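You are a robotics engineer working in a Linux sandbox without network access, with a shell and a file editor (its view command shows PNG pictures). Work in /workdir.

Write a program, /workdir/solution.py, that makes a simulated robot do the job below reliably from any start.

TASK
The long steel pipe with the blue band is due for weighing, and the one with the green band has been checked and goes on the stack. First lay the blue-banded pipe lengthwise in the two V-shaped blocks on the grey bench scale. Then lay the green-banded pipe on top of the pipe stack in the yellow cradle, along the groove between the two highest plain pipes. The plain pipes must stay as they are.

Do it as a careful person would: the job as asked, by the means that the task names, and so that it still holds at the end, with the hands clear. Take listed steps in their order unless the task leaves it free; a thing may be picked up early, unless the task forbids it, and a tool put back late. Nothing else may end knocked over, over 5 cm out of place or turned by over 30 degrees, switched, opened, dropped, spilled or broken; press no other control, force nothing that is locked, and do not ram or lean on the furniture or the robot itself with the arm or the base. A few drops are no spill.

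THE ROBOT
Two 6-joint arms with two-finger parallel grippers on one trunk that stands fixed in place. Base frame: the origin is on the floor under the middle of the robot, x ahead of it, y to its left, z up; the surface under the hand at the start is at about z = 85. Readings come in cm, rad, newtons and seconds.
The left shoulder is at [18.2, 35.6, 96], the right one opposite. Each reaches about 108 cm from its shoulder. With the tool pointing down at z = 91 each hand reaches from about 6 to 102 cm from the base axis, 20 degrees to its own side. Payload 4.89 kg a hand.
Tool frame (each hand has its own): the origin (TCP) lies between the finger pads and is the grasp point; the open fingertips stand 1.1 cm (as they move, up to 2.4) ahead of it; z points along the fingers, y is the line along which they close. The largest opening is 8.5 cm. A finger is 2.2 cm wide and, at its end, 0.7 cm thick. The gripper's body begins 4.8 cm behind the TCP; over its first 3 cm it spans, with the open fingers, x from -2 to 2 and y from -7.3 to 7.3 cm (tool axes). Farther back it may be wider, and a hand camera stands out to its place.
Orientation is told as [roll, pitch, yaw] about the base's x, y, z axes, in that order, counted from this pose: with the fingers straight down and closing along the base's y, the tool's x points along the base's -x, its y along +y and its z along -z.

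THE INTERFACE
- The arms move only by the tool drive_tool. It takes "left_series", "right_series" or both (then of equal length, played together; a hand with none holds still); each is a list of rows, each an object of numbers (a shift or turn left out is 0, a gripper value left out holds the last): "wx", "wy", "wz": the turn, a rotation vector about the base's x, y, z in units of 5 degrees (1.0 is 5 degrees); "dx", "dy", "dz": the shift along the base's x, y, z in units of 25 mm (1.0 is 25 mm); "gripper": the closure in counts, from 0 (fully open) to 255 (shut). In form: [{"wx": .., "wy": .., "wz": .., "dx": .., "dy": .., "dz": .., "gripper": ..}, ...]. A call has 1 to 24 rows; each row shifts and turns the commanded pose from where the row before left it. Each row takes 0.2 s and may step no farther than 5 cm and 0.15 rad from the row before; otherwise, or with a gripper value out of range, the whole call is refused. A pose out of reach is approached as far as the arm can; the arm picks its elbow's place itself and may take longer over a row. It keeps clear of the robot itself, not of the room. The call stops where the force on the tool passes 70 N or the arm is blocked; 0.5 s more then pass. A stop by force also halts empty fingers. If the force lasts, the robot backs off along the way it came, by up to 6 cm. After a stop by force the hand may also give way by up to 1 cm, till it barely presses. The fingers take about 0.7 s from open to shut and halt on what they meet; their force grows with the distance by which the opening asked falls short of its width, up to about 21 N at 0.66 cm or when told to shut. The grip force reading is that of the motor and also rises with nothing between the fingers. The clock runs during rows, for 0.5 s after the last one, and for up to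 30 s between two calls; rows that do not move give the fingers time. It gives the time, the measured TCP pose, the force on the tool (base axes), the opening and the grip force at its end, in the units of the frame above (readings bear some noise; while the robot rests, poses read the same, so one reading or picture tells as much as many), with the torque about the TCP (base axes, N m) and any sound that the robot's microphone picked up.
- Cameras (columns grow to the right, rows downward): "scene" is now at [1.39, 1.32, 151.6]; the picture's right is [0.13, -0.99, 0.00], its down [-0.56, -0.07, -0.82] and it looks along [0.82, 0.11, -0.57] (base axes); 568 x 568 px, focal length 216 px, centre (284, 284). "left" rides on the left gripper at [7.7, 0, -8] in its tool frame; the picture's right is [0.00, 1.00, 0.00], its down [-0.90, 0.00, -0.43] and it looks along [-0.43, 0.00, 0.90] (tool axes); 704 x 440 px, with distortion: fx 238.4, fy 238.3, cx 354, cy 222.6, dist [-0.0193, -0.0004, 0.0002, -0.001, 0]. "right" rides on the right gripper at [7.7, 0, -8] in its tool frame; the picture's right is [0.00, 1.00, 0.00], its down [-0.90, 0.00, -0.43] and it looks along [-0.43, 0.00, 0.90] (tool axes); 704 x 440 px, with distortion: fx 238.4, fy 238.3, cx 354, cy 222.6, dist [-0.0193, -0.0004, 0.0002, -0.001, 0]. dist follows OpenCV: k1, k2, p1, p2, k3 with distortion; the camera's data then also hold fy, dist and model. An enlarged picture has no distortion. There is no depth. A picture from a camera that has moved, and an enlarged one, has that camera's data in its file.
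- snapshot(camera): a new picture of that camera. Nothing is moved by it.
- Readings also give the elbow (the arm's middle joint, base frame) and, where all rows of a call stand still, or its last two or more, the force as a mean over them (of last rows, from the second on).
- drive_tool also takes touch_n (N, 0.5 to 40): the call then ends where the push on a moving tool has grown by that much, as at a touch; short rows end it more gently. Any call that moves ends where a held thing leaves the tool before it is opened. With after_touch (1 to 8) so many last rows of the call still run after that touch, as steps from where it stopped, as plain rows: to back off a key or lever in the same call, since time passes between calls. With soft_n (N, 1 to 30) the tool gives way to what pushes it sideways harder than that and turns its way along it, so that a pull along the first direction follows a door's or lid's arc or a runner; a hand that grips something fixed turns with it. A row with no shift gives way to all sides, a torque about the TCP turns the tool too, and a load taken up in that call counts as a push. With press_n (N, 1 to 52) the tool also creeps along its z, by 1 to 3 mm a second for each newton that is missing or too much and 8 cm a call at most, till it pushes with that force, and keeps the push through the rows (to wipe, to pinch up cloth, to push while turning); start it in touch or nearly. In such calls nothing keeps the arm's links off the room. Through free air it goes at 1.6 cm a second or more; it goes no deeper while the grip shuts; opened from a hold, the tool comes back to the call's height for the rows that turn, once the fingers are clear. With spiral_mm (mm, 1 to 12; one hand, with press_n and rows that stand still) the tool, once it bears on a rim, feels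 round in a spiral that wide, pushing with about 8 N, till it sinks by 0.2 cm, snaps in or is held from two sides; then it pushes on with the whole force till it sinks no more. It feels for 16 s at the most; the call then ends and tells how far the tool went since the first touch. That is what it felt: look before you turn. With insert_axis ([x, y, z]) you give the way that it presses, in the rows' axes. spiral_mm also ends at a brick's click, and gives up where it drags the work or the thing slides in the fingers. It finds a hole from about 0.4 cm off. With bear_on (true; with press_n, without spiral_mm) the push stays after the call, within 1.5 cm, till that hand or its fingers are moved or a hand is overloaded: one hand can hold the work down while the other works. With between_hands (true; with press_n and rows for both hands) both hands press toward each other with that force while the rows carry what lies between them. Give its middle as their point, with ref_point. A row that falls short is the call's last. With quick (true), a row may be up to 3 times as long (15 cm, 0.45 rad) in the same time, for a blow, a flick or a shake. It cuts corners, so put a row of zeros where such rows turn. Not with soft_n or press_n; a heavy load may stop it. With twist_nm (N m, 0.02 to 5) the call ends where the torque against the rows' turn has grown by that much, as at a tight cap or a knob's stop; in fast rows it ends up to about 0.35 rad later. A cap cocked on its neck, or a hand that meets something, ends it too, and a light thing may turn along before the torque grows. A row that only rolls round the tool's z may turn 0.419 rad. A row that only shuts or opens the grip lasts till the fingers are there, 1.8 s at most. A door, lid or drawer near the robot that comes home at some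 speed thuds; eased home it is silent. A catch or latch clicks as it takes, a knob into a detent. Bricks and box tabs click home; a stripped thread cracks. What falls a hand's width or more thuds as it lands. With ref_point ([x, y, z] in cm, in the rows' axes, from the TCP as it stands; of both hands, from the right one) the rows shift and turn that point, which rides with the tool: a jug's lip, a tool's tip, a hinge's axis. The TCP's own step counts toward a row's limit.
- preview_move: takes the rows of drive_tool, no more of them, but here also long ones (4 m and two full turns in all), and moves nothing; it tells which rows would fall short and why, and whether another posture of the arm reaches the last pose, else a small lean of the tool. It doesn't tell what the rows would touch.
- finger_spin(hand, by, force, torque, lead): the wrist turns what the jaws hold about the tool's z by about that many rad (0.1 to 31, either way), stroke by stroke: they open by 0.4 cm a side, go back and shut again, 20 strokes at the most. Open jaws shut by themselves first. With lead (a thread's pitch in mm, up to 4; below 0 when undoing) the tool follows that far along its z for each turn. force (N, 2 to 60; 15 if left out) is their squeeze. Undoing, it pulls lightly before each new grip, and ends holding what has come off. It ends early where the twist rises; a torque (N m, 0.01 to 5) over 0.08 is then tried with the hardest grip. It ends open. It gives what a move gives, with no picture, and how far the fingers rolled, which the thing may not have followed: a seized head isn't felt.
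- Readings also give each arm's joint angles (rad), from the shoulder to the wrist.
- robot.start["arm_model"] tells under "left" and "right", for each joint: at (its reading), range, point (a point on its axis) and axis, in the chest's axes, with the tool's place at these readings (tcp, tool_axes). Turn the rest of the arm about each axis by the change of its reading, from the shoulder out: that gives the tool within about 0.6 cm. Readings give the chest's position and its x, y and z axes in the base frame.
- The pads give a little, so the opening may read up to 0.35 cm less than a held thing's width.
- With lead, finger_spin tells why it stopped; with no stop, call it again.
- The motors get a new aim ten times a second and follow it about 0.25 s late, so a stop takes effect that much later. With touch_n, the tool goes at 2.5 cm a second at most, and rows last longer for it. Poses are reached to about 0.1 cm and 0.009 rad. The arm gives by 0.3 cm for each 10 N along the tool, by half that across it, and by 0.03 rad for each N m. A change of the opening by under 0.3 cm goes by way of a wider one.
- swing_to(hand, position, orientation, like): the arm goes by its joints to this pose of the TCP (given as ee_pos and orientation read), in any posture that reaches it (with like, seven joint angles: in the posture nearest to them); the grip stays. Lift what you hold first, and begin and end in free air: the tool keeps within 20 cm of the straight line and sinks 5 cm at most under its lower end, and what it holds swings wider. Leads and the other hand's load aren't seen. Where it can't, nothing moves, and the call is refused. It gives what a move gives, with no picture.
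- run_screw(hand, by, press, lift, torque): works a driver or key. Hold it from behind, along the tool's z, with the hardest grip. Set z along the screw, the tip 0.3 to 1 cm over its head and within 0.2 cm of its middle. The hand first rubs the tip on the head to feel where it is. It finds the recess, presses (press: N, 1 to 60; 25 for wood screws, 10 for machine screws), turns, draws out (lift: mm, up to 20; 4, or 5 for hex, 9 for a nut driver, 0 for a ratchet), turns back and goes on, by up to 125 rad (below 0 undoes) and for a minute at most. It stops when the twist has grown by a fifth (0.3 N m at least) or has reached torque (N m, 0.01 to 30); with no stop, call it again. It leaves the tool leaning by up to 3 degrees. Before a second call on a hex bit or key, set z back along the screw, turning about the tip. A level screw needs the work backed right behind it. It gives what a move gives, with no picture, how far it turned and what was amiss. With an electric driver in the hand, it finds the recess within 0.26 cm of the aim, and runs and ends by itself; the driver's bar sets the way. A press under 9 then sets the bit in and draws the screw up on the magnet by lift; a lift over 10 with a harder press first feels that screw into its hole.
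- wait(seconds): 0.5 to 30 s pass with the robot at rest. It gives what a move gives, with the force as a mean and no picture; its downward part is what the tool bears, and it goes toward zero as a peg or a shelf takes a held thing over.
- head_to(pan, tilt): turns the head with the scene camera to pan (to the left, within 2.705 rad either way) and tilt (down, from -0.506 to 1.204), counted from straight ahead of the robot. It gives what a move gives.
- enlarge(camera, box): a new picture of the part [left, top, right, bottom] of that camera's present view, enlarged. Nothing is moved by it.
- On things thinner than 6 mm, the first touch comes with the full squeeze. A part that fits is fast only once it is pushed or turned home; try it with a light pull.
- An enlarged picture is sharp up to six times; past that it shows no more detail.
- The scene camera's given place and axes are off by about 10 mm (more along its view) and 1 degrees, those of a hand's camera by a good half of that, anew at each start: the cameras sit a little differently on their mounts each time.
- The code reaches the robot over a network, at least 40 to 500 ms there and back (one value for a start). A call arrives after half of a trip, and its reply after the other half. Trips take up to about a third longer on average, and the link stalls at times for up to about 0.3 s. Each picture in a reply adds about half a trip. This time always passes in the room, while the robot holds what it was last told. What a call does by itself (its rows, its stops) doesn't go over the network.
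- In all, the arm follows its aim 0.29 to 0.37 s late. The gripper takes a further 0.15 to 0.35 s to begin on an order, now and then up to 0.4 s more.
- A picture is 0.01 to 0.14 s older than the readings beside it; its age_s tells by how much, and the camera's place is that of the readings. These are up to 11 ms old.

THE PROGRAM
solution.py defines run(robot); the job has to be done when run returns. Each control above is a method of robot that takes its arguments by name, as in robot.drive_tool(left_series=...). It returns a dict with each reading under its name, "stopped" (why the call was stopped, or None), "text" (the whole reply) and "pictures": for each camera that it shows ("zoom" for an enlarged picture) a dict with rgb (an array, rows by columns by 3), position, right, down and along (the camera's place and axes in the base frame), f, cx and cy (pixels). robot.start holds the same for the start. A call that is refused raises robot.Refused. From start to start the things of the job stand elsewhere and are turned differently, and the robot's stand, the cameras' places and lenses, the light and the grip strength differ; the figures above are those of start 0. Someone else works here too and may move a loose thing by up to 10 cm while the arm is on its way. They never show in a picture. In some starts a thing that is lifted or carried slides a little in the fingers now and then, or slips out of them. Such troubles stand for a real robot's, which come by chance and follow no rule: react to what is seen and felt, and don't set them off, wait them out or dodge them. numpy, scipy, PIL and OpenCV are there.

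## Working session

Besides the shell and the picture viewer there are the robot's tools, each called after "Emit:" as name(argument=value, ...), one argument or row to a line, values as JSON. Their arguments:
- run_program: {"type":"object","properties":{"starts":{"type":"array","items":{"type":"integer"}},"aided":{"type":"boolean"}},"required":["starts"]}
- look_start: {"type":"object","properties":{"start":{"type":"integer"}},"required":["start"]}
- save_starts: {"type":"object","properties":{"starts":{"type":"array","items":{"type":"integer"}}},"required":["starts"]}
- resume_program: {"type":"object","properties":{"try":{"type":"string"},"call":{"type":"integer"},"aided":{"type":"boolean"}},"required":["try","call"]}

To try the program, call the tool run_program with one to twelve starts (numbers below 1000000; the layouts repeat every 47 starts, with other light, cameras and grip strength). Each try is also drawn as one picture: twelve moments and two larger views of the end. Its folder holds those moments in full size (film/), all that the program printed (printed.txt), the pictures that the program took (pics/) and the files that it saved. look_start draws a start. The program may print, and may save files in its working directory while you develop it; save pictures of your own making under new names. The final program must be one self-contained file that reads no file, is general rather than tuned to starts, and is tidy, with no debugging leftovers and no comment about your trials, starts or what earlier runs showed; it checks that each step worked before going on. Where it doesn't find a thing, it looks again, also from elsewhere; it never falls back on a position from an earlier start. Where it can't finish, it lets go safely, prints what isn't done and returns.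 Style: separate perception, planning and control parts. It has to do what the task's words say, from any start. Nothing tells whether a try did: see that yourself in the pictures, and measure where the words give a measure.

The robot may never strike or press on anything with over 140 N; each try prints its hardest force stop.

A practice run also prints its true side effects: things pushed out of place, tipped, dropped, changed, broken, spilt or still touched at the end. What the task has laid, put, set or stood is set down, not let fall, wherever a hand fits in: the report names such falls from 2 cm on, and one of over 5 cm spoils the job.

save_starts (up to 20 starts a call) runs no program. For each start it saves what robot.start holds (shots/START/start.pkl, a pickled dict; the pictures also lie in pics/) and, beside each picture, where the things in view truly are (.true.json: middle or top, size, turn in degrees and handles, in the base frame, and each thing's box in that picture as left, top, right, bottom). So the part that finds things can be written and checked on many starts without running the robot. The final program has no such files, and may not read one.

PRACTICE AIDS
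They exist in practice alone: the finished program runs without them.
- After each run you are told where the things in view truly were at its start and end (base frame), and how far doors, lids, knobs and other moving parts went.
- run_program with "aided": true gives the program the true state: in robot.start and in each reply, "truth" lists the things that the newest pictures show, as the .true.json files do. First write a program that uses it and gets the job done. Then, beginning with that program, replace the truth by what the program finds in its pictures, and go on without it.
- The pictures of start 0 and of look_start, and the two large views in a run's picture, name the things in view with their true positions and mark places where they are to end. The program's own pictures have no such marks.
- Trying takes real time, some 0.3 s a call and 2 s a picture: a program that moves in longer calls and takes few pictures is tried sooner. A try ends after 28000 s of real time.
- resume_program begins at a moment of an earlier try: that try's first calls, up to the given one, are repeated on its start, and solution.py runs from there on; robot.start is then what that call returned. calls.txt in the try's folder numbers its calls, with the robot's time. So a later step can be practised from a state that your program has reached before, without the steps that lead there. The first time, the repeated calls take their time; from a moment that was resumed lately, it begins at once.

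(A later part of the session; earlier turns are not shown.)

View /workdir/pics/last10.png

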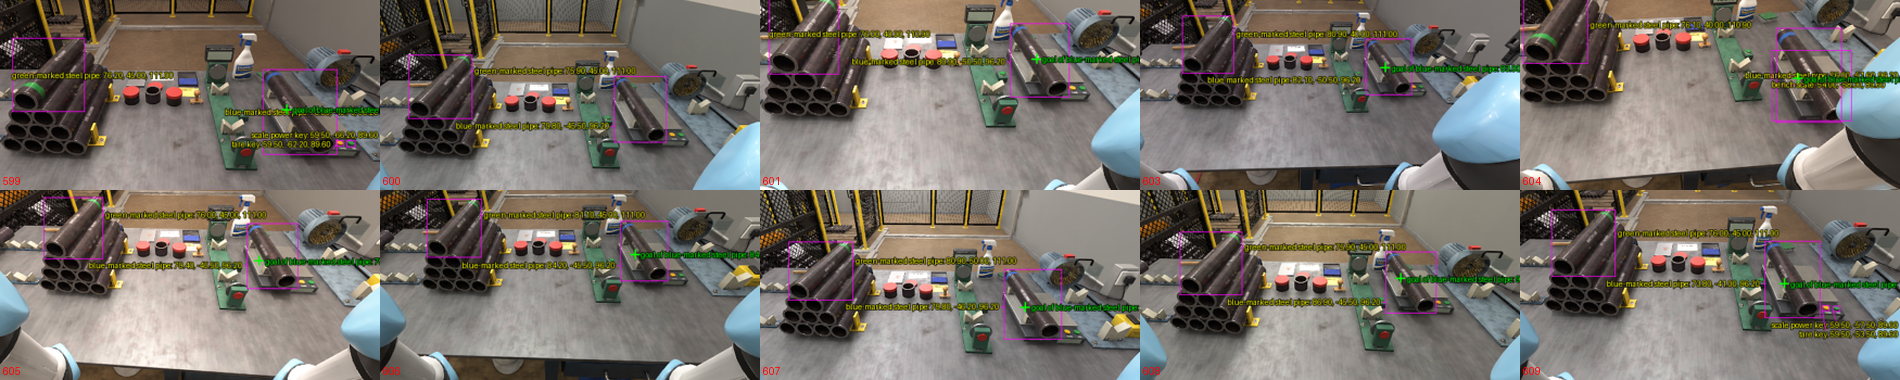

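View /workdir/runs/035_start565/film.png

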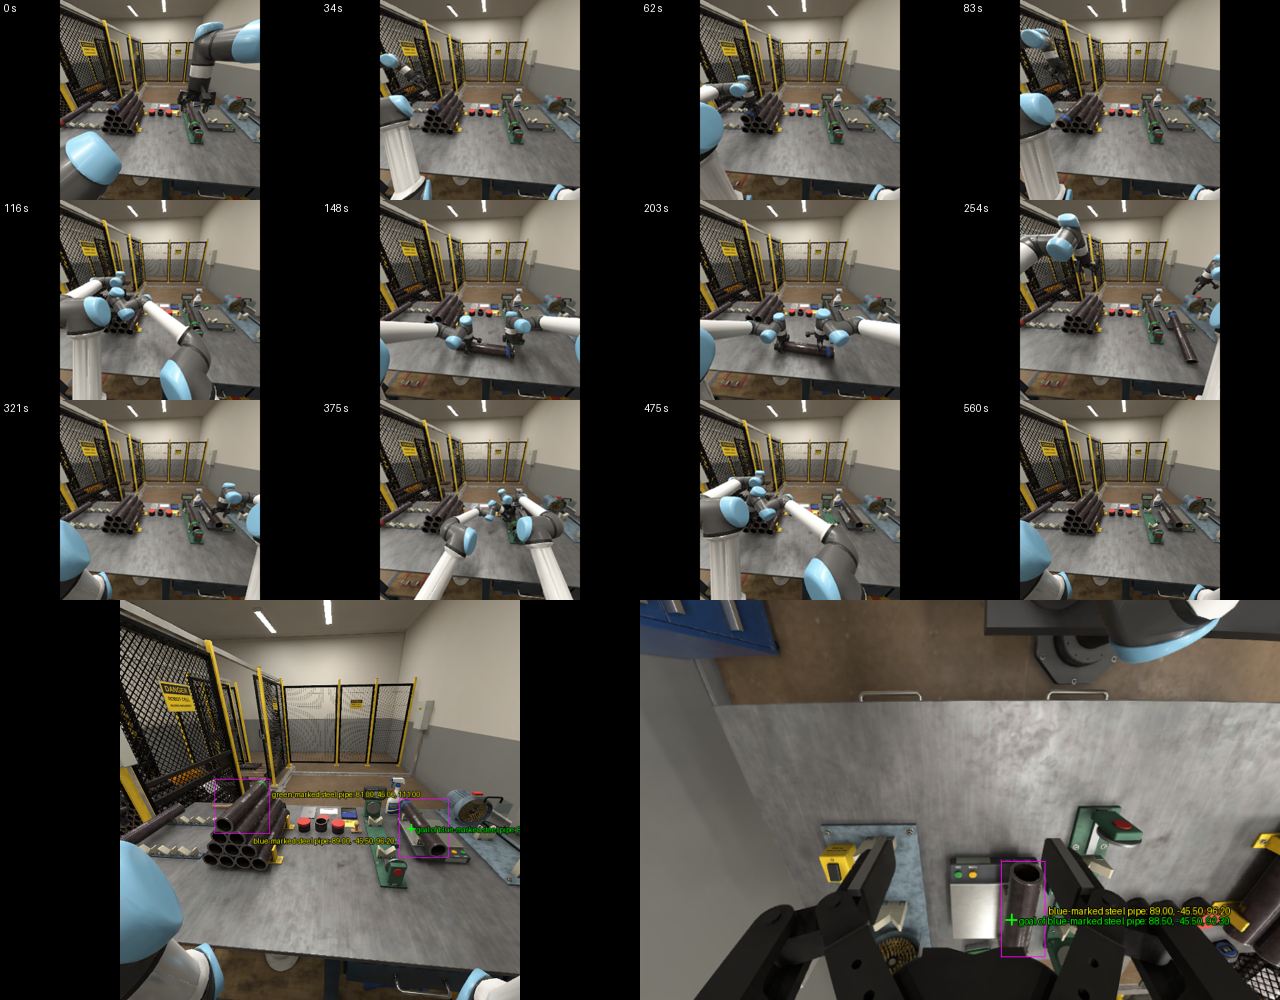

